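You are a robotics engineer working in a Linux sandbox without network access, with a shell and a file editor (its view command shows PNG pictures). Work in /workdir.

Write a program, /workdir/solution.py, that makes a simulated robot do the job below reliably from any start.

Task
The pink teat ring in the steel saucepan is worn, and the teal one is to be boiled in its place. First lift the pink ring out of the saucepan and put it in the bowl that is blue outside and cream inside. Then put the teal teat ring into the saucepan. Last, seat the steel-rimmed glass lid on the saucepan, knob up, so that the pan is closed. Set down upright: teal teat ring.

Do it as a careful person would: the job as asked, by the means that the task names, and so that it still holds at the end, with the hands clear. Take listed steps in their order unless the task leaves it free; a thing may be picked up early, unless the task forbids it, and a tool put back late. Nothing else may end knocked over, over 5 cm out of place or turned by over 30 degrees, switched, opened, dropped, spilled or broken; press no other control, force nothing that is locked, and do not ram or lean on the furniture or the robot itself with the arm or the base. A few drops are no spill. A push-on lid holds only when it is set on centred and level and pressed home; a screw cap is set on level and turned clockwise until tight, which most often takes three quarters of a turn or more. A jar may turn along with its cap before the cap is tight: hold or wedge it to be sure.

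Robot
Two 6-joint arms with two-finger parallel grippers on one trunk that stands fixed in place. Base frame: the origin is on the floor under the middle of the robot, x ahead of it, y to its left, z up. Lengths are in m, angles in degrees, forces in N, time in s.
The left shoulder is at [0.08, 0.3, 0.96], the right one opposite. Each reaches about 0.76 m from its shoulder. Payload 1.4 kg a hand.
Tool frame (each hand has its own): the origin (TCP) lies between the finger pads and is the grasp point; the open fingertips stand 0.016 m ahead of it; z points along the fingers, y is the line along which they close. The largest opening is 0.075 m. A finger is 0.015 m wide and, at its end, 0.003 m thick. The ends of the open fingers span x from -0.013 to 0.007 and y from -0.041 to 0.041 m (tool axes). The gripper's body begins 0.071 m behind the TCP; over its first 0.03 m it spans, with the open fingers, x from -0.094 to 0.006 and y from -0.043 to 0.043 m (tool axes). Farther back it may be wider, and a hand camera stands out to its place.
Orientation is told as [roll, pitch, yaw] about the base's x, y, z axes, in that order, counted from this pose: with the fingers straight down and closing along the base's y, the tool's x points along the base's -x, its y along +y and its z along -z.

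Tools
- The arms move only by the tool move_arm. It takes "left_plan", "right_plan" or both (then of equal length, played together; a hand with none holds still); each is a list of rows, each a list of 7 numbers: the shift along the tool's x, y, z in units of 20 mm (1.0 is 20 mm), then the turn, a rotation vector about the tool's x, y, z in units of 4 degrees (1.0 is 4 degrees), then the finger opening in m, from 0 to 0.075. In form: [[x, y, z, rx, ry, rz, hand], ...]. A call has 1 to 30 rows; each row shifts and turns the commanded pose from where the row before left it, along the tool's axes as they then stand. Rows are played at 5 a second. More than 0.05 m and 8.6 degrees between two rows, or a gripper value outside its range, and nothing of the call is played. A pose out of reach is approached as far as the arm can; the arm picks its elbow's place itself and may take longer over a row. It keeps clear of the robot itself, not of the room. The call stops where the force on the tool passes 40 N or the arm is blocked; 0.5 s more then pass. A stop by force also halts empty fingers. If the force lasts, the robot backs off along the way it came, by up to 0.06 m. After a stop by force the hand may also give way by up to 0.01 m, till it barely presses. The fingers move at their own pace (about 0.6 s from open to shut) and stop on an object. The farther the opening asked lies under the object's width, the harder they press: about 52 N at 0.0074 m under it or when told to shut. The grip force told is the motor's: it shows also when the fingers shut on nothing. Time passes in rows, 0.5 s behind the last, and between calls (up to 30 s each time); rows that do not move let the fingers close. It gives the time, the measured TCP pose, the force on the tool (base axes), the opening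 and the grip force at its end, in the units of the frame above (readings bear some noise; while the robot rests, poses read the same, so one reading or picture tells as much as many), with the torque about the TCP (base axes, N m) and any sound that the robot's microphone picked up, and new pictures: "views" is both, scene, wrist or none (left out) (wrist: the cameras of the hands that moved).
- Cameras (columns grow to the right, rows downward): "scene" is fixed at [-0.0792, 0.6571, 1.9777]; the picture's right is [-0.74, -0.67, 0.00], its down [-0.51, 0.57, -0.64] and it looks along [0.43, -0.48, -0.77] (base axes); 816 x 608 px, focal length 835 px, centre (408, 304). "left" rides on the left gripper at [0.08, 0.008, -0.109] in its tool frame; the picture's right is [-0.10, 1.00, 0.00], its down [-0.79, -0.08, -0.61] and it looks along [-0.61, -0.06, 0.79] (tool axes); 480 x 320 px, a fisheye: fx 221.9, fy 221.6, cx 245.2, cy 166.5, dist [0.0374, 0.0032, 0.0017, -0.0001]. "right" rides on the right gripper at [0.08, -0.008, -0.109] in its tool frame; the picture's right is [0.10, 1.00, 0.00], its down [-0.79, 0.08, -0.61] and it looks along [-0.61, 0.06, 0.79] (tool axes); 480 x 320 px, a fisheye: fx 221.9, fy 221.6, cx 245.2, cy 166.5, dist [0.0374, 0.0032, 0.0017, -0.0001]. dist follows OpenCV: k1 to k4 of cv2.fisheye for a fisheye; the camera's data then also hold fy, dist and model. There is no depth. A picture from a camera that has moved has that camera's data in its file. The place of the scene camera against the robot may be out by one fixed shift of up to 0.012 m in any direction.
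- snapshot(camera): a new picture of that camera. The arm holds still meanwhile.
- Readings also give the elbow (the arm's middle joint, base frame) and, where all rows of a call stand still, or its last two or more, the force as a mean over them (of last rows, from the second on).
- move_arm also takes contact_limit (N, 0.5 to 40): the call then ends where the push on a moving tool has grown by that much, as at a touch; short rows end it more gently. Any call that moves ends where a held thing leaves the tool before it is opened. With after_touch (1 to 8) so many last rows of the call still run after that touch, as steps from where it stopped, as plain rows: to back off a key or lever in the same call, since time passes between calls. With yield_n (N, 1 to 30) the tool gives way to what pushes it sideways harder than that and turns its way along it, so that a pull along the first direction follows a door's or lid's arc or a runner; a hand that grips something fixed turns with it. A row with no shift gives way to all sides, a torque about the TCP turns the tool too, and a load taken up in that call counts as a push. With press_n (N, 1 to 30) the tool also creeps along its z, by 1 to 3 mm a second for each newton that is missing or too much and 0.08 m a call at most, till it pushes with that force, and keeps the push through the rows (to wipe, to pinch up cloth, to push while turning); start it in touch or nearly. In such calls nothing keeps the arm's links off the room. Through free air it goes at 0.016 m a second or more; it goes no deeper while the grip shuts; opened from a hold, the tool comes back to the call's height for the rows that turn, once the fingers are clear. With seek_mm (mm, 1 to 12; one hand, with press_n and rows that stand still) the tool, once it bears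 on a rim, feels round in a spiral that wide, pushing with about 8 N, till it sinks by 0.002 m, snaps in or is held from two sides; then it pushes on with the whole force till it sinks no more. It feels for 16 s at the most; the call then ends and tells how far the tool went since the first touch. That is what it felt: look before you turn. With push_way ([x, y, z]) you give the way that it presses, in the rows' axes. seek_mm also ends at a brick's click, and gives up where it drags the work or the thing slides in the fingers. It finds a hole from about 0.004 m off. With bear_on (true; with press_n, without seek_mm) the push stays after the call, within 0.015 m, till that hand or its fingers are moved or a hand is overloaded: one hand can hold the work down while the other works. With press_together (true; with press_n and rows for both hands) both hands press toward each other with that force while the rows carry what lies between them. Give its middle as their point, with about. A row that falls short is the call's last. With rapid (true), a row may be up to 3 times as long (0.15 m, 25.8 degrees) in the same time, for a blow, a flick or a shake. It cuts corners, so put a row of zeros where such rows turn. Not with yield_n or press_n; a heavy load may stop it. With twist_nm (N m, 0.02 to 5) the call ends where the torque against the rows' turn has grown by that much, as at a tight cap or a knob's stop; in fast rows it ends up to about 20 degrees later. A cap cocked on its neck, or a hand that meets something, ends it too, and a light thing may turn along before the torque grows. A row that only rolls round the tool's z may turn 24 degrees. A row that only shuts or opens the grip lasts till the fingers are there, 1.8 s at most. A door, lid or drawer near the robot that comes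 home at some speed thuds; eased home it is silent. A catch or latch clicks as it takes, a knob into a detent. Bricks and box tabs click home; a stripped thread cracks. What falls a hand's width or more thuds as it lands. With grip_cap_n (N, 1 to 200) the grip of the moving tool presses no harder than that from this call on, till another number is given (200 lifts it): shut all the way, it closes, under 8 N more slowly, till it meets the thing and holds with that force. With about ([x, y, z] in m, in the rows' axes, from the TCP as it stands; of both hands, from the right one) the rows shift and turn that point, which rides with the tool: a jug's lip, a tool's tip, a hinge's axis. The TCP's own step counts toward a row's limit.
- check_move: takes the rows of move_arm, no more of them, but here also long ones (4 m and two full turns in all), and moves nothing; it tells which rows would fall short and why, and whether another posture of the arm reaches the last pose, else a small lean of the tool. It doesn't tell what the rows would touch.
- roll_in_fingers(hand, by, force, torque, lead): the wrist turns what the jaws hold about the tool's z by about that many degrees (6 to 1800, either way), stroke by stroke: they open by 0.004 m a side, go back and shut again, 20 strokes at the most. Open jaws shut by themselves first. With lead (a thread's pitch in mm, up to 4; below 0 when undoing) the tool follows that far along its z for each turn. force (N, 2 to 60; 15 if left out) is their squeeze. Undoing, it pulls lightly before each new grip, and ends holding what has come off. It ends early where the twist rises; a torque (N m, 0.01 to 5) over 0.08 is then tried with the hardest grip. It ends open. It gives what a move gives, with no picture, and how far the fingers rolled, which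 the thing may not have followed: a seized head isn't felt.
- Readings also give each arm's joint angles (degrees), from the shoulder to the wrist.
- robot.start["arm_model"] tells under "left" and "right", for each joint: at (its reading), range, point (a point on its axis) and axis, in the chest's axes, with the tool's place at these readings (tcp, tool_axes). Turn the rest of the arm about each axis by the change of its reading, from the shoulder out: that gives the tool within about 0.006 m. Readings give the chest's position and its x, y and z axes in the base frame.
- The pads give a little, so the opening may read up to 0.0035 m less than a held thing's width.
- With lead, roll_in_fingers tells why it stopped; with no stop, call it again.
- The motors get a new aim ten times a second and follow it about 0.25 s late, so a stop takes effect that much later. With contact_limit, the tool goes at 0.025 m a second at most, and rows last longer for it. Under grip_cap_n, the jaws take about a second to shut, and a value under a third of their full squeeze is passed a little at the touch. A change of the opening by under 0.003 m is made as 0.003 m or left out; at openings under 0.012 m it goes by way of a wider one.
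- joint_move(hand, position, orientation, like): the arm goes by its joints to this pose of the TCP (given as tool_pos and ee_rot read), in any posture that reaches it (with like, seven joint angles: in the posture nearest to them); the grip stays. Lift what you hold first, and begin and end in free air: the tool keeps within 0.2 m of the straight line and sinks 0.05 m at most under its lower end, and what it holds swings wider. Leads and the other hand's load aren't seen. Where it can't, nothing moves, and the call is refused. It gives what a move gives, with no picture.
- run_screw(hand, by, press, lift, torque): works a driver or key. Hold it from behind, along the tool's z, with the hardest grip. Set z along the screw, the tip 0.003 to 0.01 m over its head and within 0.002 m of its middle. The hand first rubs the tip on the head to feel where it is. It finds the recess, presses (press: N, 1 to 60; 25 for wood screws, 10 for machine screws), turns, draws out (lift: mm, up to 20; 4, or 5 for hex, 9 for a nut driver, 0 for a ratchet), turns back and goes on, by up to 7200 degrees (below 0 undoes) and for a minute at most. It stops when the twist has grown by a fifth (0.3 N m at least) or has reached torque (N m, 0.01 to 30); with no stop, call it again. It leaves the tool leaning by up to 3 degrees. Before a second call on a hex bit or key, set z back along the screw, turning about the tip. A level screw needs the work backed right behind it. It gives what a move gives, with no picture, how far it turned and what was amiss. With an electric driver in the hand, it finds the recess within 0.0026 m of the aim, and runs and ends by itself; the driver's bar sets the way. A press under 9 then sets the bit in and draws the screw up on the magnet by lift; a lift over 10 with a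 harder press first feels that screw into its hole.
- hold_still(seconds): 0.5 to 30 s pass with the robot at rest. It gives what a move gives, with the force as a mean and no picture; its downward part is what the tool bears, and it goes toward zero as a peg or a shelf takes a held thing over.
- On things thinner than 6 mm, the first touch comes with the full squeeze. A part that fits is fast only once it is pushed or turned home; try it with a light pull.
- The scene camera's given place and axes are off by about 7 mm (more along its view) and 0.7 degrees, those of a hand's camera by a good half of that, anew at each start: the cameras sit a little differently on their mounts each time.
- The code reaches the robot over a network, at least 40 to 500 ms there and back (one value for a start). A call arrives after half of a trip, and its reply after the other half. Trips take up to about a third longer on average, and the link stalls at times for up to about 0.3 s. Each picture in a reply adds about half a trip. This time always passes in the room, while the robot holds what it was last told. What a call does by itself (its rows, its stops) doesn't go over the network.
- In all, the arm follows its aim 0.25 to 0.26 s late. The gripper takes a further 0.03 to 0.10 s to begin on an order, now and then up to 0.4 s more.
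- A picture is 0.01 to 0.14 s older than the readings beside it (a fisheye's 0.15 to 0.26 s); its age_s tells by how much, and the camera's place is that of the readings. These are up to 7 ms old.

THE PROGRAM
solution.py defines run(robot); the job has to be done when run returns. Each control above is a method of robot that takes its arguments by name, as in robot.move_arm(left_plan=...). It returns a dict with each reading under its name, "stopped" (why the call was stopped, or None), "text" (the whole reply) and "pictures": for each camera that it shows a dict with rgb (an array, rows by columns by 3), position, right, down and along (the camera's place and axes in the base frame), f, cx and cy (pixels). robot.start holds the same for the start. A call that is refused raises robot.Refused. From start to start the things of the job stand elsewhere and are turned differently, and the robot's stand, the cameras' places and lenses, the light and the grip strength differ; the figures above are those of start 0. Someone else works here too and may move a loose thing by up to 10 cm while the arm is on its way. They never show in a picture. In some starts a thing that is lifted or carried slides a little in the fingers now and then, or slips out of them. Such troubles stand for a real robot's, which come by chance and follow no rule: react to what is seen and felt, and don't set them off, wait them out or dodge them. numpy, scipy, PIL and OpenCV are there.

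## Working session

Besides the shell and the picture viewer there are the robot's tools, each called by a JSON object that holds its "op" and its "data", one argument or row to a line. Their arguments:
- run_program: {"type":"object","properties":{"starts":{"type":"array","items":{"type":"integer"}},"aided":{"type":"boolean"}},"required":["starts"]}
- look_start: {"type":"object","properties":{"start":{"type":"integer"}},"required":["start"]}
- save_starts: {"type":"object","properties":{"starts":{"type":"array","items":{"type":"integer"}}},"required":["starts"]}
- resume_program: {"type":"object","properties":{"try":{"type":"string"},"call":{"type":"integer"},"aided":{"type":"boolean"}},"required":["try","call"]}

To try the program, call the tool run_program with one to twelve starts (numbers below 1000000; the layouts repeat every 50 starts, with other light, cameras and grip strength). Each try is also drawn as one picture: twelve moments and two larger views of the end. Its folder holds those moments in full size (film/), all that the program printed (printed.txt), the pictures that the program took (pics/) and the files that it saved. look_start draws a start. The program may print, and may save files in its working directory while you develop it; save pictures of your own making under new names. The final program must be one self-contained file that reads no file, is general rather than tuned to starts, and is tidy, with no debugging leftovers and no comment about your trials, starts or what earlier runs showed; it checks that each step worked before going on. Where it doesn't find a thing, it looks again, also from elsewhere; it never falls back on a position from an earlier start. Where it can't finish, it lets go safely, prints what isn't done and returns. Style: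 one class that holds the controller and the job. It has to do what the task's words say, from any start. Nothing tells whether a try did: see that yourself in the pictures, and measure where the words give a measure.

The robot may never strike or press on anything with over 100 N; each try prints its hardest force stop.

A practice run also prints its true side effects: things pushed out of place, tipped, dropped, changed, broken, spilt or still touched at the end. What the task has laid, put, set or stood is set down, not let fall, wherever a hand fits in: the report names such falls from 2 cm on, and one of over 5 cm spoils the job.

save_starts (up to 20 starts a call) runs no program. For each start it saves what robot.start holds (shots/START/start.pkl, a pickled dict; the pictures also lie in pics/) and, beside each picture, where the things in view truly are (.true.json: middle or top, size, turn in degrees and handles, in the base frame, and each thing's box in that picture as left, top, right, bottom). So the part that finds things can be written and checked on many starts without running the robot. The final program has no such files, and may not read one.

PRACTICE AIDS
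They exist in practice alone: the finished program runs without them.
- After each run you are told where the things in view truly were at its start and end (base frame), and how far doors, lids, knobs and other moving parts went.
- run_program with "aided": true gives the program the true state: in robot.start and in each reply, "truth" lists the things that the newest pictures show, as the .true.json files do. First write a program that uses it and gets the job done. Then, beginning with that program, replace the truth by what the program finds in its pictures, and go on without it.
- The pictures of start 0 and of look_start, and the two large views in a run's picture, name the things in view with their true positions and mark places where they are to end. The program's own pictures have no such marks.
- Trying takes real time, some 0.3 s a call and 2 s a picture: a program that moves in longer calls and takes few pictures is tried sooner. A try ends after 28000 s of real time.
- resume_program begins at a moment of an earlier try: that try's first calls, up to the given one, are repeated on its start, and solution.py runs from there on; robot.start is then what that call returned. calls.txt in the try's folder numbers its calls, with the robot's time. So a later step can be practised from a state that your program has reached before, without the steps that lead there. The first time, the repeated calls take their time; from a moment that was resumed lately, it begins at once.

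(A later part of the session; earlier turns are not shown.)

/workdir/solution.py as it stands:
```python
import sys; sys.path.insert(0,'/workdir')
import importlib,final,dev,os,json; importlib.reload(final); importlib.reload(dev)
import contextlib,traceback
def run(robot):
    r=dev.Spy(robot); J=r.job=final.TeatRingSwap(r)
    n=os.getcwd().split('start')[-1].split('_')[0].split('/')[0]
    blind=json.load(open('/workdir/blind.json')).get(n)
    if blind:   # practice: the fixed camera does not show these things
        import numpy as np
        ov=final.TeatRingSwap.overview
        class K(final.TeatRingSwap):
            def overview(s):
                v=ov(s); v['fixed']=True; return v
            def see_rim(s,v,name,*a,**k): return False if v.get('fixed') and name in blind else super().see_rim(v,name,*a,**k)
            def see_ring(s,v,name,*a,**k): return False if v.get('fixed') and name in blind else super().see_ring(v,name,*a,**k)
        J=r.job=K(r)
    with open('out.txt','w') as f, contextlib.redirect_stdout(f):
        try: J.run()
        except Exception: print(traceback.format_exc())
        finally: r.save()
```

```bash
cd /workdir && sed -n 420,820p final.py
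```

```text
        """Search the picture, flattened onto the plane of the rim, for a round thing: its fits."""
        cell, (radius, height, _) = 0.002, RIMS[name][0]
        cells = int((within + radius) / cell) + 10
        spread = np.mgrid[-cells:cells + 1, -cells:cells + 1] * cell
        plane = near + np.dstack([*spread, 0 * spread[0] + height]) @ swing(UP, axis).T
        pixels = project(view, plane)
        slope = np.array(np.gradient(blur(sample(view["tone"], pixels), 1.3)))
        slope *= sample(view["clear"], pixels, cv2.BORDER_CONSTANT) / (np.hypot(*slope) + 0.12)
        offsets = np.mgrid[-60:61, -60:61] * cell
        distance = np.hypot(*offsets) + 1e-9
        outward = offsets / distance
        above = (view["origin"] - plane[0, 0]) @ axis
        guesses = []
        for scale in np.arange(0.85, 1.16, 0.03):
            if abs(above / scale - above) > 0.035:
                continue
            bands = np.array([-sign * np.exp(-0.5 * ((distance - r * scale) / 0.0015) ** 2)
                              for r, _, sign in RIMS[name]])
            # Squared slopes ignore which side is brighter, so that glare beside a rim does not hide it.
            kernels = np.r_[outward * bands.sum(0), squared(outward) * np.abs(bands).sum(0)] / np.abs(bands).sum()
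            score = sum(cv2.filter2D(s, -1, k.astype(np.float32), borderType=cv2.BORDER_CONSTANT)
                        for s, k in zip(np.r_[slope, squared(slope)], kernels))
            peak = (score == cv2.dilate(score, square(15))) & (np.hypot(*spread) < within)
            guesses += [(value, view["origin"] + (point - view["origin"]) / scale - axis * height)
                        for value, point in zip(score[peak], plane[peak])]
        fits = []
        for _, guess in sorted(guesses, key=lambda g: -g[0])[:8]:
            fits.append(self.fit_rim(view, name, guess, axis))
            if fits[-1][2] > 0.8 and self.could_be(view, name, *fits[-1][:2]):
                break
        return fits

    def could_be(self, view, name, foot, axis):
        """Whether a round edge at this pose can be the named thing, by its height, place and colours."""
        height = foot[2] - WORKSPACE[2]
        if name == "lid":
            by_pan = "pan" in self.place and np.linalg.norm((foot - self.place["pan"])[:2]) < 0.18
            if by_pan and (self.vessel_of(foot) == "pan" or angle(axis, UP) > 12):
                return 0.01 < height < LID_SEAT + 0.035 and angle(axis, UP) < 65
            return abs(height) < 0.035 and angle(axis, UP) < 20
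        if abs(height) > 0.035 or angle(axis, UP) > 12 or self.vessel_of(foot) not in (None, name):
            return False
        if name == "pan" or name in self.place:
            return True
        radius, height, _ = RIMS[name][0]
        inside, outside = (np.median(sample(view["grey"], project(view, foot + UP * height + circle(40) * radius * r)))
                           for r in (0.8, 1.2))
        wall = [foot + circle(60) * radius * r + UP * height * z for r, z in ((1.0, 0.95), (0.95, 0.7), (0.85, 0.45))]
        red, green, blue = np.moveaxis(view["colour"], -1, 0)
        blueness = sample((blue - np.maximum(red, green)) / (view["grey"] + 15), project(view, np.array(wall)))
        return inside > 1.3 * outside and (blueness > 0.2).mean() > 0.04

    @staticmethod
    def collar_blobs(view, name, shade=SHADES[0]):
        """The patches of a collar's colour, the most colourful first, each as a soft mask."""
        rgb = view["colour"]
        hue = cv2.cvtColor(rgb / 255, cv2.COLOR_RGB2HSV)[..., 0]
        chroma = rgb @ np.float32(COLOURS[name][1])
        purity = chroma / (view["grey"] + 15) * (np.abs((hue - COLOURS[name][0] + 180) % 360 - 180) < 22)
        purity *= cv2.dilate(view["clear"], square(3))
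        strength = purity * chroma  # far lower in the collar's reflections than in its own shade
        core = (purity > 0.15) & (strength > shade * cv2.dilate(strength, square(61)))
        core = cv2.morphologyEx(core.astype(np.uint8), cv2.MORPH_OPEN, square(3))
        count, labels = cv2.connectedComponents(cv2.dilate(core, square(3)))
        soft = np.clip(1.2 * chroma / np.maximum(cv2.dilate(chroma, square(5)), 6) - 0.15, 0, 1)
        soft = np.maximum(soft, cv2.erode(core, square(5)))
        weight = np.bincount(labels.ravel(), (core * purity ** 3 * view["clear"]).ravel(), count)
        return [soft * (labels == i) for i in np.argsort(-weight)[:5] if weight[i] > 0.15]

    @staticmethod
    def fit_ring(view, blob, foot, axis, spread, mirrored=False):
        """Fit a ring's outline to a patch of colour: foot, axis and their overlap from 0 to 1.

        spread is how far the guess may be out: in x, y and z, in its lean and square to that.
        """
        rows, columns = np.nonzero(blob)
        stride = 1 + len(rows) // 2000
        rows, columns = np.mgrid[max(rows.min() - 8, 0):min(rows.max() + 9, blob.shape[0]):stride,
                                 max(columns.min() - 8, 0):min(columns.max() + 9, blob.shape[1]):stride]
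        keep = view["clear"][rows, columns] > 0.5
        rows, columns = rows[keep], columns[keep]
        ways = circle(32)[:, :2].T
        extents, seen = np.c_[columns, rows] @ ways, blob[rows, columns]
        parts = [np.concatenate([circle(24) * r + UP * (z - 0.01) for r, z in part])
                 for part in RING_PARTS + RING_DOUBTS]
        frame = Rotation.from_euler("ZY", [np.arctan2(axis[1], axis[0]), np.radians(angle(axis, UP))]).as_matrix()
        middle, spread = foot + 0.01 * axis, np.array(spread)

        def drawn(x, softness):
            axes = frame @ turn([x[4], x[3], 0.0])
            cover = []
            for part in parts:
                hull = (project(view, middle + x[:3] + part @ axes.T) @ ways).max(0)
                cover.append(0.5 - 0.5 * np.tanh((extents - hull).max(1) / softness))
            flange, collar, dome, tip, hollow, image = cover
            facing = (view["origin"] - middle) @ axes[:, 2] / 0.02
            solid = np.maximum(flange, collar) * (1 - np.clip(facing, 0, 1) * np.maximum(dome, tip))
            solid += np.maximum(seen - solid, 0) * image * mirrored
            return solid + (seen - solid) * hollow * np.clip(-facing, 0, 1)

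        x = np.zeros(5)
        for softness in (3.0, 1.3):
            x = least_squares(lambda x: np.r_[drawn(x, softness) - seen, 0.7 * x / spread], x,
                              x_scale=[0.002, 0.002, 0.002, 0.1, 0.1], max_nfev=15, ftol=1e-3).x
        cover = drawn(x, 1.3)
        axis = frame @ turn([x[4], x[3], 0.0]) @ UP
        # A sliver fits any pose, so the overlap counts against a fair part of the collar's whole size.
        whole = 0.0009 * (view["focal"][0] / np.linalg.norm(middle + x[:3] - view["origin"]) / stride) ** 2
        overlap = np.minimum(cover, seen).sum() / max(np.maximum(cover, seen).sum(), 0.5 * whole)
        return middle + x[:3] - 0.01 * axis, axis, overlap

    @staticmethod
    def teat_shows(view, foot, axis):
        """How clearly the amber teat is seen where a ring's pose puts it: 1 surely, -1 surely not."""
        red, green, blue = np.moveaxis(view["colour"], -1, 0)
        amber = (np.minimum(red, green) - blue) / (view["grey"] + 15)
        teat = project(view, foot + np.linspace(0.025, 0.047, 6)[:, None] * axis)
        around = project(view, foot + 0.02 * axis + circle(24) @ view["axes"].T * 0.045)
        shown = sample(view["clear"], teat, cv2.BORDER_CONSTANT) > 0.5
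        if (view["origin"] - foot) @ axis < 0.02:
            collar = np.r_[circle(16) * 0.023, circle(16) * 0.021 + UP * 0.02] @ swing(UP, axis).T
            hull = cv2.convexHull(project(view, foot + collar).astype(np.float32))
            shown &= [cv2.pointPolygonTest(hull, tuple(pixel), False) < 0 for pixel in teat]
        marks = np.clip((sample(amber, teat) - np.median(sample(amber, around))) / 0.05 - 1, -1, 1)
        return (marks * shown).sum() / max(shown.sum(), 3)

    # ------------------------------------------------------------------ finding things

    def see_rim(self, view, name, within, any_lean=False):
        """Update the place of the pan, the bowl or the lid from a picture."""
        near, fits = self.place.get(name, WORKSPACE), []
        if view["origin"][2] < near[2] + RIMS[name][0][1] + 0.02:
            return False
        if name in self.place:
            foot, axis, score = self.fit_rim(view, name, near, self.axis[name])
            if angle(axis, self.axis[name]) < 8 and np.linalg.norm(foot - near) < 0.015:
                fits.append((foot, axis, score + 0.1 * (np.linalg.norm(foot - near) < 0.006)))
        if not fits or fits[0][2] < (0.65 if name == "lid" else 0.85):
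            fits += self.find_rim(view, name, near, within, self.axis[name] if name in self.place else UP)
        if any_lean:
            for tilt, count, height in LID_LEANS:
                for axis in leaning(np.radians(tilt), count):
                    fits += self.find_rim(view, name, self.place["pan"] + UP * height, 0.17, axis)
        fits = [fit for fit in fits if fit[2] > 0.49 and self.could_be(view, name, *fit[:2])]
        if fits:
            self.place[name], self.axis[name], _ = max(fits, key=lambda fit: fit[2])
            if name == "pan":
                self.see_handle(view)
        return bool(fits)

    def see_handle(self, view):
        """Note where round the pan a bright bar shows; a view from above counts for more than a flat one."""
        ways = circle(len(self.handle))[:, None]
        middle = self.place["pan"] + ways * PAN_HANDLE[:, :1] + UP * PAN_HANDLE[:, 1:]
        left, on, right = (project(view, middle + side * np.cross(UP, ways)) for side in (-0.02, 0.0, 0.02))
        contrast = sample(view["tone"], on) - np.maximum(sample(view["tone"], left), sample(view["tone"], right))
        shown = np.clip(contrast, 0, 1) * sample(view["clear"], on, cv2.BORDER_CONSTANT)
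        self.handle = np.maximum(self.handle, (shown * unit(view["origin"] - middle)[..., 2]).mean(1))

    def level(self, hand, view, name):
        """Take the hand's error of orientation from the rim of a thing that stands level."""
        position, axes = self.pose(hand)
        fix = swing(self.axis[name], UP)
        self.lean[hand] = self.read_axes(hand).T @ fix @ axes
        view["origin"], view["axes"] = position + fix @ (view["origin"] - position), fix @ view["axes"]
        self.place[name], self.axis[name] = position + fix @ (self.place[name] - position), UP

    def vessel_of(self, point):
        for name in FLOORS:
            if name in self.place and np.linalg.norm((point - self.place[name])[:2]) < RIMS[name][0][0]:
                return name
        return None

    def regions(self, view, sights):
        """Which pixels show the inside of each vessel, and which the counter (under None)."""
        regions = {None: view["clear"]}
        across_x, across_y = np.moveaxis(sights[..., :2] / np.minimum(sights[..., 2:], -0.01), -1, 0).astype(np.float32)
        for vessel in FLOORS.keys() & self.place.keys():
            for radius, height in np.linspace([FEET[vessel], 0.0], RIMS[vessel][0][:2], 8):
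                x, y, z = np.float32(self.place[vessel] + UP * height - view["origin"])
                off_middle = np.hypot(across_x * z - x, across_y * z - y)
                regions[None] = regions[None] * (off_middle > radius)
            regions[vessel] = view["clear"] * (off_middle < radius - 0.002)
        return regions

    def ring_poses(self, view, sights, blob, vessel, near, within, axes):
        """The poses in which a ring in a vessel, or on the counter, explains a patch: score, foot, axis."""
        floor = self.place.get(vessel or "pan", WORKSPACE)[2] + FLOORS.get(vessel, 0.0)
        sight, fits = unit(np.tensordot(blob * view["clear"], sights)), []
        for axis in axes:
            rest, upright = floor + dip("ring", axis), angle(axis, UP) < 1
            # Only from near does the ring's size tell its height better than the floor under it does.
            distance, doubt = sight @ (near - view["origin"]), 0.02
            if vessel or distance > 0.27 or np.linalg.norm(view["origin"] + sight * distance - near) > 0.02:
                distance = (rest + 0.011 * axis[2] - view["origin"][2]) / min(sight[2], -0.05)
                doubt = 0.0002 if vessel or distance > 0.27 else doubt
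            middle = view["origin"] + sight * distance
            if np.linalg.norm(middle - near) > within + 0.02:
                break
            spread = [0.05, 0.05, doubt, 0.002, 0.002 if upright else 0.4]
            if vessel and not upright:  # it may lean on the wall
                spread[2:4] = 0.001, 0.05
            mirrored = upright and sight[2] > -0.33
            foot, found, overlap = self.fit_ring(view, blob, middle - 0.011 * axis, axis, spread, mirrored)
            shows = self.teat_shows(view, foot, found)
            possible = abs(foot[2] - rest) < 0.04 and vessel in (None, self.vessel_of(foot))
            if possible and overlap + 0.1 * max(shows, 0) > 0.68:
                fits.append((overlap + 0.18 * shows + 0.04 * upright, foot, UP if upright else found))
                if upright and overlap > 0.8 and shows > 0.6:
                    break
        return fits

    def see_ring(self, view, name, within, any_lean=True):
        """Update the pose of a ring that stands or lies on the counter, in the pan or in the bowl."""
        near = self.place[name] + 0.01 * self.axis[name] if name in self.place else WORKSPACE + 0.01 * UP
        axes = [UP, *leaning(RING_LYING, 8)] if any_lean else [self.axis[name]]
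        sights = rays(view)
        regions = self.regions(view, sights)
        fits = []
        for shade in SHADES:
            for blob in self.collar_blobs(dict(view, clear=sum(regions.values())), name, shade):
                vessel = max(regions, key=lambda key: (blob * regions[key]).sum())
                poses = self.ring_poses(dict(view, clear=regions[vessel]), sights, blob, vessel, near, within, axes)
                fits += poses
                if poses:
                    break
            if any(score > 1.03 for score, _, _ in fits):
                break
        if fits:
            _, self.place[name], self.axis[name] = max(fits, key=lambda fit: fit[0])
        return bool(fits)

    def see_held(self, hand, view, afresh=False):
        """Measure how the held thing sits in the fingers and mask it out."""
        name, foot, axis = self.held
        position, axes = self.pose(hand)
        foot, axis = position + axes @ foot, axes @ axis
        if name in RIMS:
            fits = [self.fit_rim(view, name, foot, axis, (first, 8, 4, 2)) for first in (8, 20)]
            if max(score for _, _, score in fits) < 0.45:  # it may have tipped about its knob
                for tipped in np.r_[leaning(0.16, 8), leaning(0.32, 14)] @ swing(UP, axis).T:
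                    guess = foot + GRIPS["knob"][0] * (axis - tipped)
                    fits.append(self.fit_rim(view, name, guess, tipped, (12, 8, 4, 2)))
        else:
            spread = [0.01, 0.01, 0.01, 0.3, 0.3]
            fits = [self.fit_ring(view, blob, foot, axis, spread) for blob in self.collar_blobs(view, name)]
        fits = [fit for fit in fits if fit[2] > (0.3 if name in RIMS else 0.8)]
        if fits:
            found, axis, _ = max(fits, key=lambda fit: fit[2])
            # A ring slides across the line of sight; its apparent size only changes with the light.
            sight = unit(found - view["origin"]) * (name in COLOURS and not afresh)
            foot = found - sight * ((found - foot) @ sight)
            self.held = name, axes.T @ (foot - position), axes.T @ axis
        frame = swing(UP, axis)
        if name in RIMS:
            band = [project(view, foot + (circle(60) * r + UP * 0.01) @ frame.T) for r in (0.093, 0.076)]
            cv2.fillPoly(view["clear"], [edge.astype(np.int32) for edge in band], 0)
        else:
            body = np.r_[circle(16) * 0.025, circle(16) * 0.022 + UP * 0.02, [UP * 0.055]] @ frame.T
            cv2.fillConvexPoly(view["clear"], cv2.convexHull(project(view, foot + body).astype(np.int32)), 0)

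    def see(self, hand, name, any_lean=False):
        """Look for a thing with a hand's camera from where the hand is."""
        view = self.look(hand)
        if self.held:
            self.see_held(hand, view)
        rim = name if name in RIMS else self.vessel_of(self.place[name])
        if rim:
            before = self.place[rim]
            if self.see_rim(view, rim, 0.15):
                if rim != "lid" or self.lid_lies_flat():
                    self.level(hand, view, rim)
                if rim == name:
                    return True
                self.place[name] = self.place[name] + self.place[rim] - before
        return name in COLOURS and self.see_ring(view, name, 0.15, any_lean)

    def lid_lies_flat(self):
        return self.place["lid"][2] < WORKSPACE[2] + 0.035 and angle(self.axis["lid"], UP) < 7

    def survey(self):
        """Find what stands on the counter in the fixed camera's picture."""
        view = self.overview()
        for name in RIMS:
            self.see_rim(view, name, 0.55)
        self.see_ring(view, "teal", 0.55)

    def go_and_face(self, hand, point, ground, roll=0.0):
        """Move so that the hand's camera has a point in the clear part of its picture.

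        A rolled hand looks more steeply into a vessel. A hand that holds something keeps its tilt.
        """
        choices = orientation(self.heading(hand, point), np.arange(24.0, 70.0, 2.0), roll)
        for axes in [self.carriage] if self.held else choices:
            camera = axes @ self.mount[hand][0]
            sight = axes @ [-0.34, -0.6 * axes[2, 1], 1.0]
            sight[2] = min(sight[2], -0.4)
            position = point - camera + sight * (ground + TRAVEL_HEIGHT + camera[2] - point[2]) / sight[2]
            if self.spare_reach(hand, position, axes) > 0.012:
                break
        if np.linalg.norm(position - self.pose(hand)[0]) > 0.03 or np.abs(axes - self.pose(hand)[1]).max() > 0.2:
            self.travel(hand, position, axes)

    def confirm(self, hand, name):
        """Look at a thing where it was last seen, from several sides if need be, until two looks agree."""
        rolls = [0.0, 75.0 * SIDE[hand], -75.0 * SIDE[hand]]
        for _ in range(8):
            before, axis = self.place[name], self.axis[name]
            rim = name if name in RIMS else self.vessel_of(before)
            point = self.place[rim] + UP * RIMS[rim][0][1] if rim else before + axis * 0.03
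            self.go_and_face(hand, point, self.ground(name), rolls[0])
            seen = self.see(hand, name, any_lean=True)
            if seen and np.linalg.norm(self.place[name] - before) < 0.003 and angle(self.axis[name], axis) < 8:
                return True
            rolls = rolls if seen else rolls[1:]
            if not rolls:
                break
        return False

    def expect(self, name, vessel):
        """Have the next look for a thing begin at the middle of a vessel."""
        self.place[name], self.axis[name] = self.seat(name, vessel), UP

    def spot(self, view, name):
        """Search a whole picture for a thing."""
        self.place.pop(name, None)
        if name in COLOURS:
            return self.see_ring(view, name, 0.55)
        by_pan = name == "lid" and "pan" in self.place
        return self.see_rim(view, name, 0.55) or by_pan and self.see_rim(view, name, 0.55, any_lean=True)

    def search(self, hand, name):
        """Look for a thing where it was, in the fixed camera's picture, in the vessels and on the counter."""
        if name in self.place and self.confirm(hand, name):
            return True
        if not self.held:
            self.rest(hand)
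        if self.spot(self.overview(), name) and self.confirm(hand, name):
            return True
        for vessel in FLOORS if name in COLOURS else ():
            if vessel in self.place and self.place[vessel][1] * SIDE[hand] > -0.15:
                self.expect(name, vessel)
                if self.confirm(hand, name):
                    return True
        for x, y, roll in SEARCH:
            self.go_and_face(hand, np.array([x, y * SIDE[hand], WORKSPACE[2]]), WORKSPACE[2], roll * SIDE[hand])
            if self.spot(self.look(hand), name) and self.confirm(hand, name):
                return True
        self.place.pop(name, None)
        return False

    def locate(self, hand, name):
        if not self.search(hand, name):
            raise RuntimeError(f"the {NAMES[name]} was not found")

    def side_of(self, name):
        return "left" if self.place[name][1] > 0 else "right"

    # ------------------------------------------------------------------ choosing a pose

    def distance(self, points, ground, skip):
        """How far points are from the things on the counter."""
        height = points[..., 2] - ground
        distance = np.full(height.shape, 1.0)
        for name in self.place.keys() - {skip}:
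            offset = points[..., :2] - self.place[name][:2]
            radius = np.linalg.norm(offset, axis=-1)
            for inner, outer, top in HOOPS[name]:
                across = np.maximum(radius - outer, inner - radius if inner else -1.0)
                over = height - top
                outside = np.hypot(np.maximum(across, 0), np.maximum(over, 0))
                distance = np.minimum(distance, outside + np.minimum(np.maximum(across, over), 0))
            if name == "pan":
                way = circle(len(self.handle))[self.handle.argmax(), :2]
                along = np.clip(offset @ way, *PAN_HANDLE[[0, -1], 0])[..., None]
                aside = np.linalg.norm(offset - along * way, axis=-1)
                distance = np.minimum(distance, np.hypot(aside, height - PAN_HANDLE[:, 1].mean()) - 0.014)
        return distance

    def clearance(self, hand, positions, axes, opening, ground, skip):
        """The least room between the hand and what is around it along each path."""
        fingers = FINGER_BALLS + [0.0, opening / 2, 0.0, 0.0, 0.0]
        balls = np.r_[fingers, fingers * [1, -1, 1, 1, 1], HAND_BALLS * [1, SIDE[hand], 1, 1, 1]]
        points = positions[:, :, None] + (balls[:, :3] @ axes.transpose(0, 2, 1))[:, None]
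        distance = np.minimum(self.distance(points, ground, skip), points[..., 2] - ground)
        return ((distance - balls[:, 3]) * balls[:, 4]).min((1, 2))

    @staticmethod
    def above(position, axes, height, sweep=True):
        """The point at a height on the way down to a pose."""
        forward = axes[..., 2] * LEVEL
        forward = forward / np.maximum(np.linalg.norm(forward, axis=-1, keepdims=True), 0.45)
        return position + UP * height - sweep * forward * np.interp(height, *DESCENT)

    def gate(self, position, axes, ground, sweep=True):
        return self.above(position, axes, max(ground + TRAVEL_HEIGHT - position[2], 0.0), sweep)

    def hardship(self, hand, name, part, positions, axes, ground, sweep=True):
        """A cost for coming down to each pose with or for a thing: it grows as reach or room runs out."""
        rise = np.maximum(ground + TRAVEL_HEIGHT - positions[:, None, 2:], 0.0)
        path = self.above(positions[:, None], axes[:, None], rise * np.array([[0.0, 0.12, 0.3, 0.52, 1.0]]).T, sweep)
```

```bash
cd /workdir && sed -n 820,1200p final.py
```

```text
        path = self.above(positions[:, None], axes[:, None], rise * np.array([[0.0, 0.12, 0.3, 0.52, 1.0]]).T, sweep)
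        reach = self.spare_reach(hand, path, axes[:, None]).min(1)
        room, able = np.zeros(len(reach)), reach > 0.001
        room[able] = self.clearance(hand, path[able], axes[able], GRIPS[part][1], ground, name)
        cost = (np.maximum(0.016 - reach, 0) / 0.0025) ** 2 + (np.maximum(0.018 - room, 0) / 0.002) ** 2
        return np.where(room > 0.001, cost, IMPOSSIBLE)

    def grip_point(self, name, part):
        return self.place[name] + self.axis[name] * GRIPS[part][0]

    def plan_grasp(self, hand, name, vessel):
        """How to take a standing thing so that it can also be set down in or on a vessel: cost, part, axes."""
        part = "knob" if name == "lid" else "teat"
        veer, tilt, roll = grid([-90, -65, -40, *range(-20, 21, 10), 40, 65, 90], range(10, 81, 2), range(-45, 46, 5))
        cost = tilt / 10 + np.abs(veer) / 8 + 25.0 * (np.abs(veer) > 20) + (roll / 8) ** 2
        goal = self.seat(name, vessel) + UP * GRIPS[part][0]
        axes = orientation(self.heading(hand, goal) + np.clip(veer, -20, 20), tilt, roll)
        later = self.hardship(hand, name, part, goal - axes @ BITE, axes, self.ground(vessel), name != "lid")
        cost += np.minimum(later, 60.0 if name == "lid" else 6.0)
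        axes = swing(UP, self.axis[name]) @ orientation(self.heading(hand, self.place[name]) + veer, tilt, roll)
        cost += self.hardship(hand, name, part, self.grip_point(name, part) - axes @ BITE, axes, self.ground(name))
        best = cost.argmin()
        return cost[best], part, axes[best]

    def plan_rescue(self, hand, name, part):
        """How to take a lying ring so that the hand can turn it as near upright as may be: cost, part, axes."""
        axis = self.axis[name]
        twist, spread, side = grid(range(-30, 31, 6), range(60, 171, 4), [-1, 1])[..., None]
        across = Rotation.from_rotvec(axis * np.radians(twist)).apply(unit(np.cross(UP, axis)))
        back = np.cos(np.radians(spread)) * axis + np.sin(np.radians(spread)) * np.cross(axis, across)
        axes = np.stack([np.cross(back, side * across), side * across, -back], -1)
        cost = self.hardship(hand, name, part, self.grip_point(name, part) - axes @ BITE, axes, self.ground(name))
        # Near the counter the hand can lean farther onto its camera's side than onto the other.
        left_over = np.maximum(spread[:, 0] - np.where(axis @ axes[..., 0].T < 0, 52.0, 43.0), 0.0)
        if name == "teal":
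            cost += np.where(left_over < SELF_RIGHTING, (left_over / 10) ** 2, 40.0)
        cost += (twist[:, 0] / 10) ** 2 + angle(back, UP) / 15 + 12.0 * (part == "dome")
        best = cost.argmin()
        return cost[best], part, axes[best]

    def end_pose(self, seat, axes):
        """Where the hand is when the thing in it touches down on a point."""
        name, foot, axis = self.held
        axis = axes @ axis
        return seat + UP * dip(name, axis)[..., None] - axes @ foot - 0.012 * axis * LEVEL

    def plan_release(self, hand, vessel):
        """The tool axes that stand the held thing as upright in or on a vessel as reach and room allow."""
        name, _, axis = self.held
        veer, tilt, roll = grid(range(-20, 21, 10), range(10, 81, 2), range(-70, 71, 5))
        axes = orientation(self.heading(hand, self.place[vessel]) + veer, tilt, roll)
        positions = self.end_pose(self.seat(name, vessel), axes)
        cost = self.hardship(hand, name, self.part, positions, axes, self.ground(vessel), name != "lid")
        off = angle(axes @ axis, UP)
        cost += (off / 2) ** 2 if name == "lid" else (np.minimum(off, 55) / 8) ** 2
        cost += np.abs(veer) / 8 + np.abs(roll) / 50
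        return axes[cost.argmin()]

    def plan_standing(self, hand):
        """A free point of the counter and the tool axes for standing the held ring up there.

        A ring that this grip cannot right is laid so that the next grip can.
        """
        name, _, axis = self.held
        ground, was = self.ground(name), self.place[name]
        spots = self.place["pan"] + grid(range(-2, 8), range(1, 12), [0]).T * [0.03, 0.03 * SIDE[hand], 0.0]
        spots = spots * LEVEL + UP * ground
        free = self.distance(spots + UP * 0.005, ground, name)
        axes = orientation(self.heading(hand, spots)[:, None], np.array([24.0, 36.0, 48.0]))
        next_grasp = [self.hardship(hand, name, "teat", spots + UP * 0.05, axes[:, i], ground) for i in range(3)]
        worth = np.minimum(np.min(next_grasp, 0), 30.0) + (np.maximum(0.07 - free, 0) / 0.012) ** 2
        worth += np.linalg.norm(spots - was, axis=1) / 0.08
        spots, worth = spots[free > 0.03], worth[free > 0.03]
        heading, tilt = grid(range(0, 360, 15), range(-50, 63, 4))
        index, turned = np.indices((len(spots), len(tilt))).reshape(2, -1)
        spots, axes = spots[index], orientation(heading, tilt)[turned]
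        off = angle(axes @ axis, UP)
        # A lying ring is best taken with its teat toward the arm's shoulder.
        aside = angle(unit(axes @ axis * LEVEL), unit((self.shoulder(hand) - spots) * LEVEL))
        awkward = (aside / 15) ** 2 + (np.maximum(off - 120, 0) / 5) ** 2
        cost = worth[index] + np.where(off < SELF_RIGHTING + 5, (off / 8) ** 2, 70 + awkward)
        cost += self.hardship(hand, name, self.part, self.end_pose(spots, axes), axes, ground)
        return spots[cost.argmin()], axes[cost.argmin()]

    def ground(self, name):
        """The height of the counter under a thing."""
        if name in FLOORS:
            return self.place[name][2]
        vessel = self.vessel_of(self.place[name])
        if vessel or (name == "lid" and not self.lid_lies_flat()):
            return self.place.get(vessel or "pan", WORKSPACE)[2]
        return self.place[name][2] - dip(name, self.axis[name])

    def seat(self, name, vessel):
        """Where the foot of a thing is to rest in or on a vessel."""
        return self.place[vessel] + UP * (LID_SEAT if name == "lid" else FLOORS[vessel])

    # ------------------------------------------------------------------ the steps

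    def rest(self, hand):
        self.travel(hand, np.array([0.26, 0.33 * SIDE[hand], 1.05]), orientation(8 * SIDE[hand], 25.0))

    def work_with(self, hand):
        """Change over to a hand, or to none; the one that has been working draws back."""
        if self.working not in (hand, None):
            self.lift(self.working, WORKSPACE[2])
            self.rest(self.working)
        self.working = hand

    def hand_for(self, name, searchers):
        """Change over to the hand on a thing's side. If it has not been seen, the hands search in turn."""
        for hand in searchers:
            if name not in self.place:
                self.work_with(hand)
                self.search(hand, name)
        if name not in self.place:
            raise RuntimeError(f"the {NAMES[name]} was not found")
        self.work_with(self.side_of(name))
        return self.working

    def prepare(self):
        """Raise the hands, find the things and calibrate the hand cameras."""
        for hand in SIDE:
            self.move(hand, self.pose(hand)[0] + UP * 0.15, orientation(0.0, 24.0))
            self.rest(hand)
        self.survey()
        for hand in SIDE:
            for tilt in (58.0, 70.0, 80.0):
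                self.move(hand, np.array([0.40, 0.25 * SIDE[hand], 1.15]), orientation(-8 * SIDE[hand], tilt))
                if self.fit_mount(hand):
                    break
            self.rest(hand)

    def choose_grip(self, hand, name, vessel):
        """Settle by which part to take a thing: the tool axes for it, or None where it is out of reach."""
        if angle(self.axis[name], UP) < 70:
            plans = [self.plan_grasp(hand, name, vessel)]
        else:
            plans = [self.plan_rescue(hand, name, part) for part in ("collar", "dome")]
        cost, self.part, axes = min(plans, key=lambda plan: plan[0])
        self.grip[hand] = GRIPS[self.part][1]
        return axes if cost < IMPOSSIBLE else None

    def approach(self, hand, name, vessel, axes):
        """Bring the open fingers round a thing, looking on the way; False if that went amiss."""
        sightings, axis = 0, self.axis[name]
        for step, height in enumerate((0.07, 0.07, 0.042, 0.018, 0.002, 0.0, 0.0, 0.0, 0.0)):
            before = self.place[name]
            if step == 1:  # from near, the thing may turn out too far off for these axes
                if self.spare_reach(hand, self.grip_point(name, self.part) - axes @ BITE, axes) > 0.011:
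                    continue
                axes = self.choose_grip(hand, name, vessel)
                if axes is None:
                    return False
            target = self.above(self.grip_point(name, self.part) - axes @ BITE, axes, height)
            if height:
                there = self.move(hand, target, axes if height > 0.05 else None, pace=0.015)
            else:
                there = self.nudge(hand, target - self.pose(hand)[0])
            if not there:
                return False
            seen = self.see(hand, name)
            sightings += seen
            position, axes = self.pose(hand)
            if np.linalg.norm(self.place[name] - before) > 0.02 or angle(self.axis[name], axis) > 20:
                return False
            if not (seen or self.vessel_of(before) or height > 0.05 or sightings > 1):
                return False
            error = axes.T @ (self.grip_point(name, self.part) - position) - BITE
            if np.abs(error[:2]).max() < 0.003 and error[2] < 0.0035:
                break
        return np.abs(error).max() < 0.005

    def lift(self, hand, ground):
        """Rise to the travelling height: straight up with a thing in hand, as far as the arm reaches."""
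        position, axes = self.pose(hand)
        for sweep in (0.0, 0.35, 0.7, 1.0) if self.held else (1.0,):
            top = self.gate(position, axes, ground, sweep)
            if self.spare_reach(hand, top, axes) > 0.01:
                break
        self.move(hand, top, pace=0.015)

    def let_go(self, hand, ground):
        self.held = None
        self.set_grip(hand, np.clip(self.state[hand + "_finger_gap"] + 0.015, GRIPS[self.part][1], OPEN))
        self.lift(hand, ground)

    def grasp(self, hand, name):
        """Shut the fingers on a thing."""
        self.set_grip(hand, 0.0, grip_cap_n=40 if name == "lid" else 15)
        position, axes = self.pose(hand)
        foot, axis = self.place[name], self.axis[name]
        self.held = name, axes.T @ (foot - position), axes.T @ axis
        self.taken = foot - UP * dip(name, axis) + 0.012 * axis * LEVEL, axes

    def holds_well(self, hand):
        """Look whether the thing in hand lies between the pads by the part that was meant."""
        view = self.look(hand)
        if not self.held:
            return False
        self.see_held(hand, view, afresh=True)
        _, foot, axis = self.held
        height, _, least, greatest = GRIPS[self.part]
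        x, _, z = foot + axis * height
        greatest += 0.008 * max(abs(axis[1]) - 0.2, 0) / 0.6  # pads that cross a part aslant stay wider
        return least < self.state[hand + "_finger_gap"] < greatest and -0.011 < x < 0.009 and z < 0.0135

    def pick(self, hand, name, vessel, choosy):
        """Take a thing and lift it; False if it is not in hand afterwards. A choosy hand gives up a poor grip."""
        axes, ground = self.choose_grip(hand, name, vessel), self.ground(name)
        if axes is None:
            return False
        if not self.travel(hand, self.gate(self.grip_point(name, self.part) - axes @ BITE, axes, ground), axes):
            return False
        if not self.approach(hand, name, vessel, axes):
            self.lift(hand, ground)
            return False
        self.grasp(hand, name)
        if not self.holds_well(hand) and (choosy or not self.held):
            self.let_go(hand, ground)
            return False
        self.lift(hand, ground)
        if not self.holds_well(hand) and choosy and self.held:
            self.set_down(hand, *(self.plan_standing(hand) if name == "teal" else self.taken))
        return self.held is not None

    def touch_down(self, hand, seat, heights, sweep=True):
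        """Lower the held thing through these heights and on until it rests on a point."""
        for height in (*heights, -0.003, -0.003):
            axes = self.pose(hand)[1]
            end = self.end_pose(seat, axes)
            target = self.above(end, axes, height, sweep)
            if not self.move(hand, target, pace=0.01) or not self.held:
                return False
            if height < 0 and self.pose(hand)[0][2] < end[2] + 0.001:
                break
        return True

    def lower(self, hand, vessel):
        """Carry the held thing down until it rests in or on a vessel; False if that went amiss."""
        name, _, sitting = self.held
        axes = self.plan_release(hand, vessel)
        is_lid, sightings = name == "lid", 0
        for height in (0.05, 0.05, 0.05) if is_lid else (0.13, 0.07, 0.042):
            if angle(axes @ self.held[2], UP) < 6:
                axes = swing(axes @ self.held[2], UP) @ axes
            before = self.place[vessel]
            target = self.above(self.end_pose(self.seat(name, vessel), axes), axes, height, sweep=not is_lid)
            if is_lid and sightings:
                target[2] = max(target[2], self.pose(hand)[0][2])
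            if not self.move(hand, target, axes, pace=0.02) or not self.held:
                return False
            seen = self.see(hand, vessel)
            sightings += seen
            shift = np.linalg.norm(self.place[vessel] - before)
            if not (self.held and sightings) or shift > 0.015 or (is_lid and angle(self.held[2], sitting) > 4):
                return False
            if is_lid and seen and shift < 0.005:
                break
        return self.touch_down(hand, self.seat(name, vessel), (0.028, 0.012) if is_lid else (0.018,), sweep=not is_lid)

    def set_down(self, hand, seat, axes):
        """Set the held thing down on a point short of its place, to be taken again."""
        name, _, axis = self.held
        self.place[name], self.axis[name] = seat + UP * dip(name, axes @ axis), axes @ axis
        ground = self.ground(name)
        self.travel(hand, self.gate(self.end_pose(seat, axes), axes, ground), axes)
        if self.held:
            self.touch_down(hand, seat, (0.07, 0.04, 0.018))
        self.let_go(hand, ground)

    def put(self, hand, vessel):
        """Set the held thing down in or on a vessel; False if it went anywhere else."""
        name = self.held[0]
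        for attempt in range(5):
            self.carriage = self.plan_release(hand, vessel)
            if name == "teal" and angle(self.carriage @ self.held[2], UP) > SELF_RIGHTING + 5:
                self.set_down(hand, *self.plan_standing(hand))
                return False
            if attempt > 1:
                self.locate(hand, vessel)
            if self.held and self.lower(hand, vessel):
                self.let_go(hand, self.ground(vessel))
                self.expect(name, vessel)
                return True
            self.lift(hand, self.ground(vessel))
            if not self.held:
                return False
        self.set_down(hand, *self.taken)
        return False

    def is_placed(self, name, vessel):
        """Whether the lid was last seen seated, the pink ring in its vessel, or the teal one upright in it."""
        lean = angle(self.axis[name], UP)
        if name == "lid":
            return np.linalg.norm(self.place[name] - self.seat(name, vessel)) < 0.01 and lean < 3
        return self.vessel_of(self.place[name]) == vessel and (name == "pink" or lean < 20)

    def transfer(self, hand, name, vessel):
        """Take a thing to its place until it is seen to be there.

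        The earlier attempts insist on a good grip, and on setting down properly what has only fallen into place.
        """
        set_down = False
        for attempt in range(ATTEMPTS + 1):
            self.set_grip(hand, GRIPS["knob" if name == "lid" else "teat"][1])
            self.locate(hand, name)
            if self.is_placed(name, vessel) and (set_down or attempt > 6):
                return
            if attempt < ATTEMPTS:
                set_down = self.pick(hand, name, vessel, choosy=attempt < 5) and self.put(hand, vessel)
        raise RuntimeError(f"the {NAMES[name]} could not be brought to its place")

    def clear_pan(self):
        hand = self.hand_for("bowl", searchers=("right", "left"))
        self.locate(hand, "bowl")
        self.locate(hand, "pan")
        self.expect("pink", "pan")
        self.transfer(hand, "pink", "bowl")

    def fill_pan(self):
        hand = self.hand_for("teal", searchers=("left", "right"))
        self.locate(hand, "pan")
        if "lid" not in self.place or self.side_of("lid") == hand:  # the hand may have to pass over it
            self.search(hand, "lid")
        self.transfer(hand, "teal", "pan")

    def close_pan(self):
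        last = self.working
        hand = self.hand_for("lid", searchers=("left", "right"))
        if hand != last:  # each arm has its own errors, and so its own idea of where the pan is
            self.locate(hand, "pan")
        self.transfer(hand, "lid", "pan")

    def run(self):
        steps = {
            "put the pink ring into the bowl": self.clear_pan,
            "stand the teal ring in the saucepan": self.fill_pan,
            "seat the lid on the saucepan": self.close_pan,
        }
        undone = list(steps)
        try:
            self.prepare()
            for words, step in steps.items():
                step()
                undone.remove(words)
        except Exception as trouble:  # whatever it is, the hand still has to let go and draw back
            print(f"Stopped: {trouble}. Not done: {'; '.join(undone)}.")
        with contextlib.suppress(self.robot.Refused):
            if self.held:
                self.set_down(self.working, *self.taken)
            self.work_with(None)


def run(robot):
    TeatRingSwap(robot).run()
```

```bash
cd /workdir && cp final.py solution.py && python -c "import solution; print('ok')" && grep -n "truth\|open(\|pickle\|json" solution.py; rm -f blind.json drops.json; ls
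```

```text
ok
__pycache__
brief.py
c_004_start0.png
c_005_start1.png
c_005_start15.png
c_005_start4.png
c_005_start49.png
cal1.pkl
cal1.py
cal2.pkl
cal2.py
dev.py
exp1.py
fin.py
final.py
fing.pkl
fing.py
fing2.py
fit.py
geo.py
job.py
kin.py
kin2.py
lag.py
m1.png
m2.png
mont.py
o0.txt
o1.txt
ov.py
pics
pics.py
prof.py
replay.py
rig.py
runs
s0.txt
s1.txt
shots
show.py
solution.py
start0
summ.py
t1.py
t_ap.py
t_b.py
t_bl.py
t_c.py
t_close.py
t_creep.py
t_d.py
t_dbg.py
t_dist.py
t_e.py
t_far.py
t_g.py
t_h.py
t_hd.py
t_held.py
t_hue.py
t_i.py
t_k.py
t_knob.py
t_lid.py
t_max.py
t_mir.py
t_mount.py
t_plan.py
t_res.py
t_ring.py
t_scene.py
t_sh.py
t_slip.py
t_survey.py
tab.py
tab2.py
tl.py
trk.py
v1.py
v2.py
v3.py
v4.py
v5.py
v6.py
v7.py
v8.py
v9.py
wrapper.py
```

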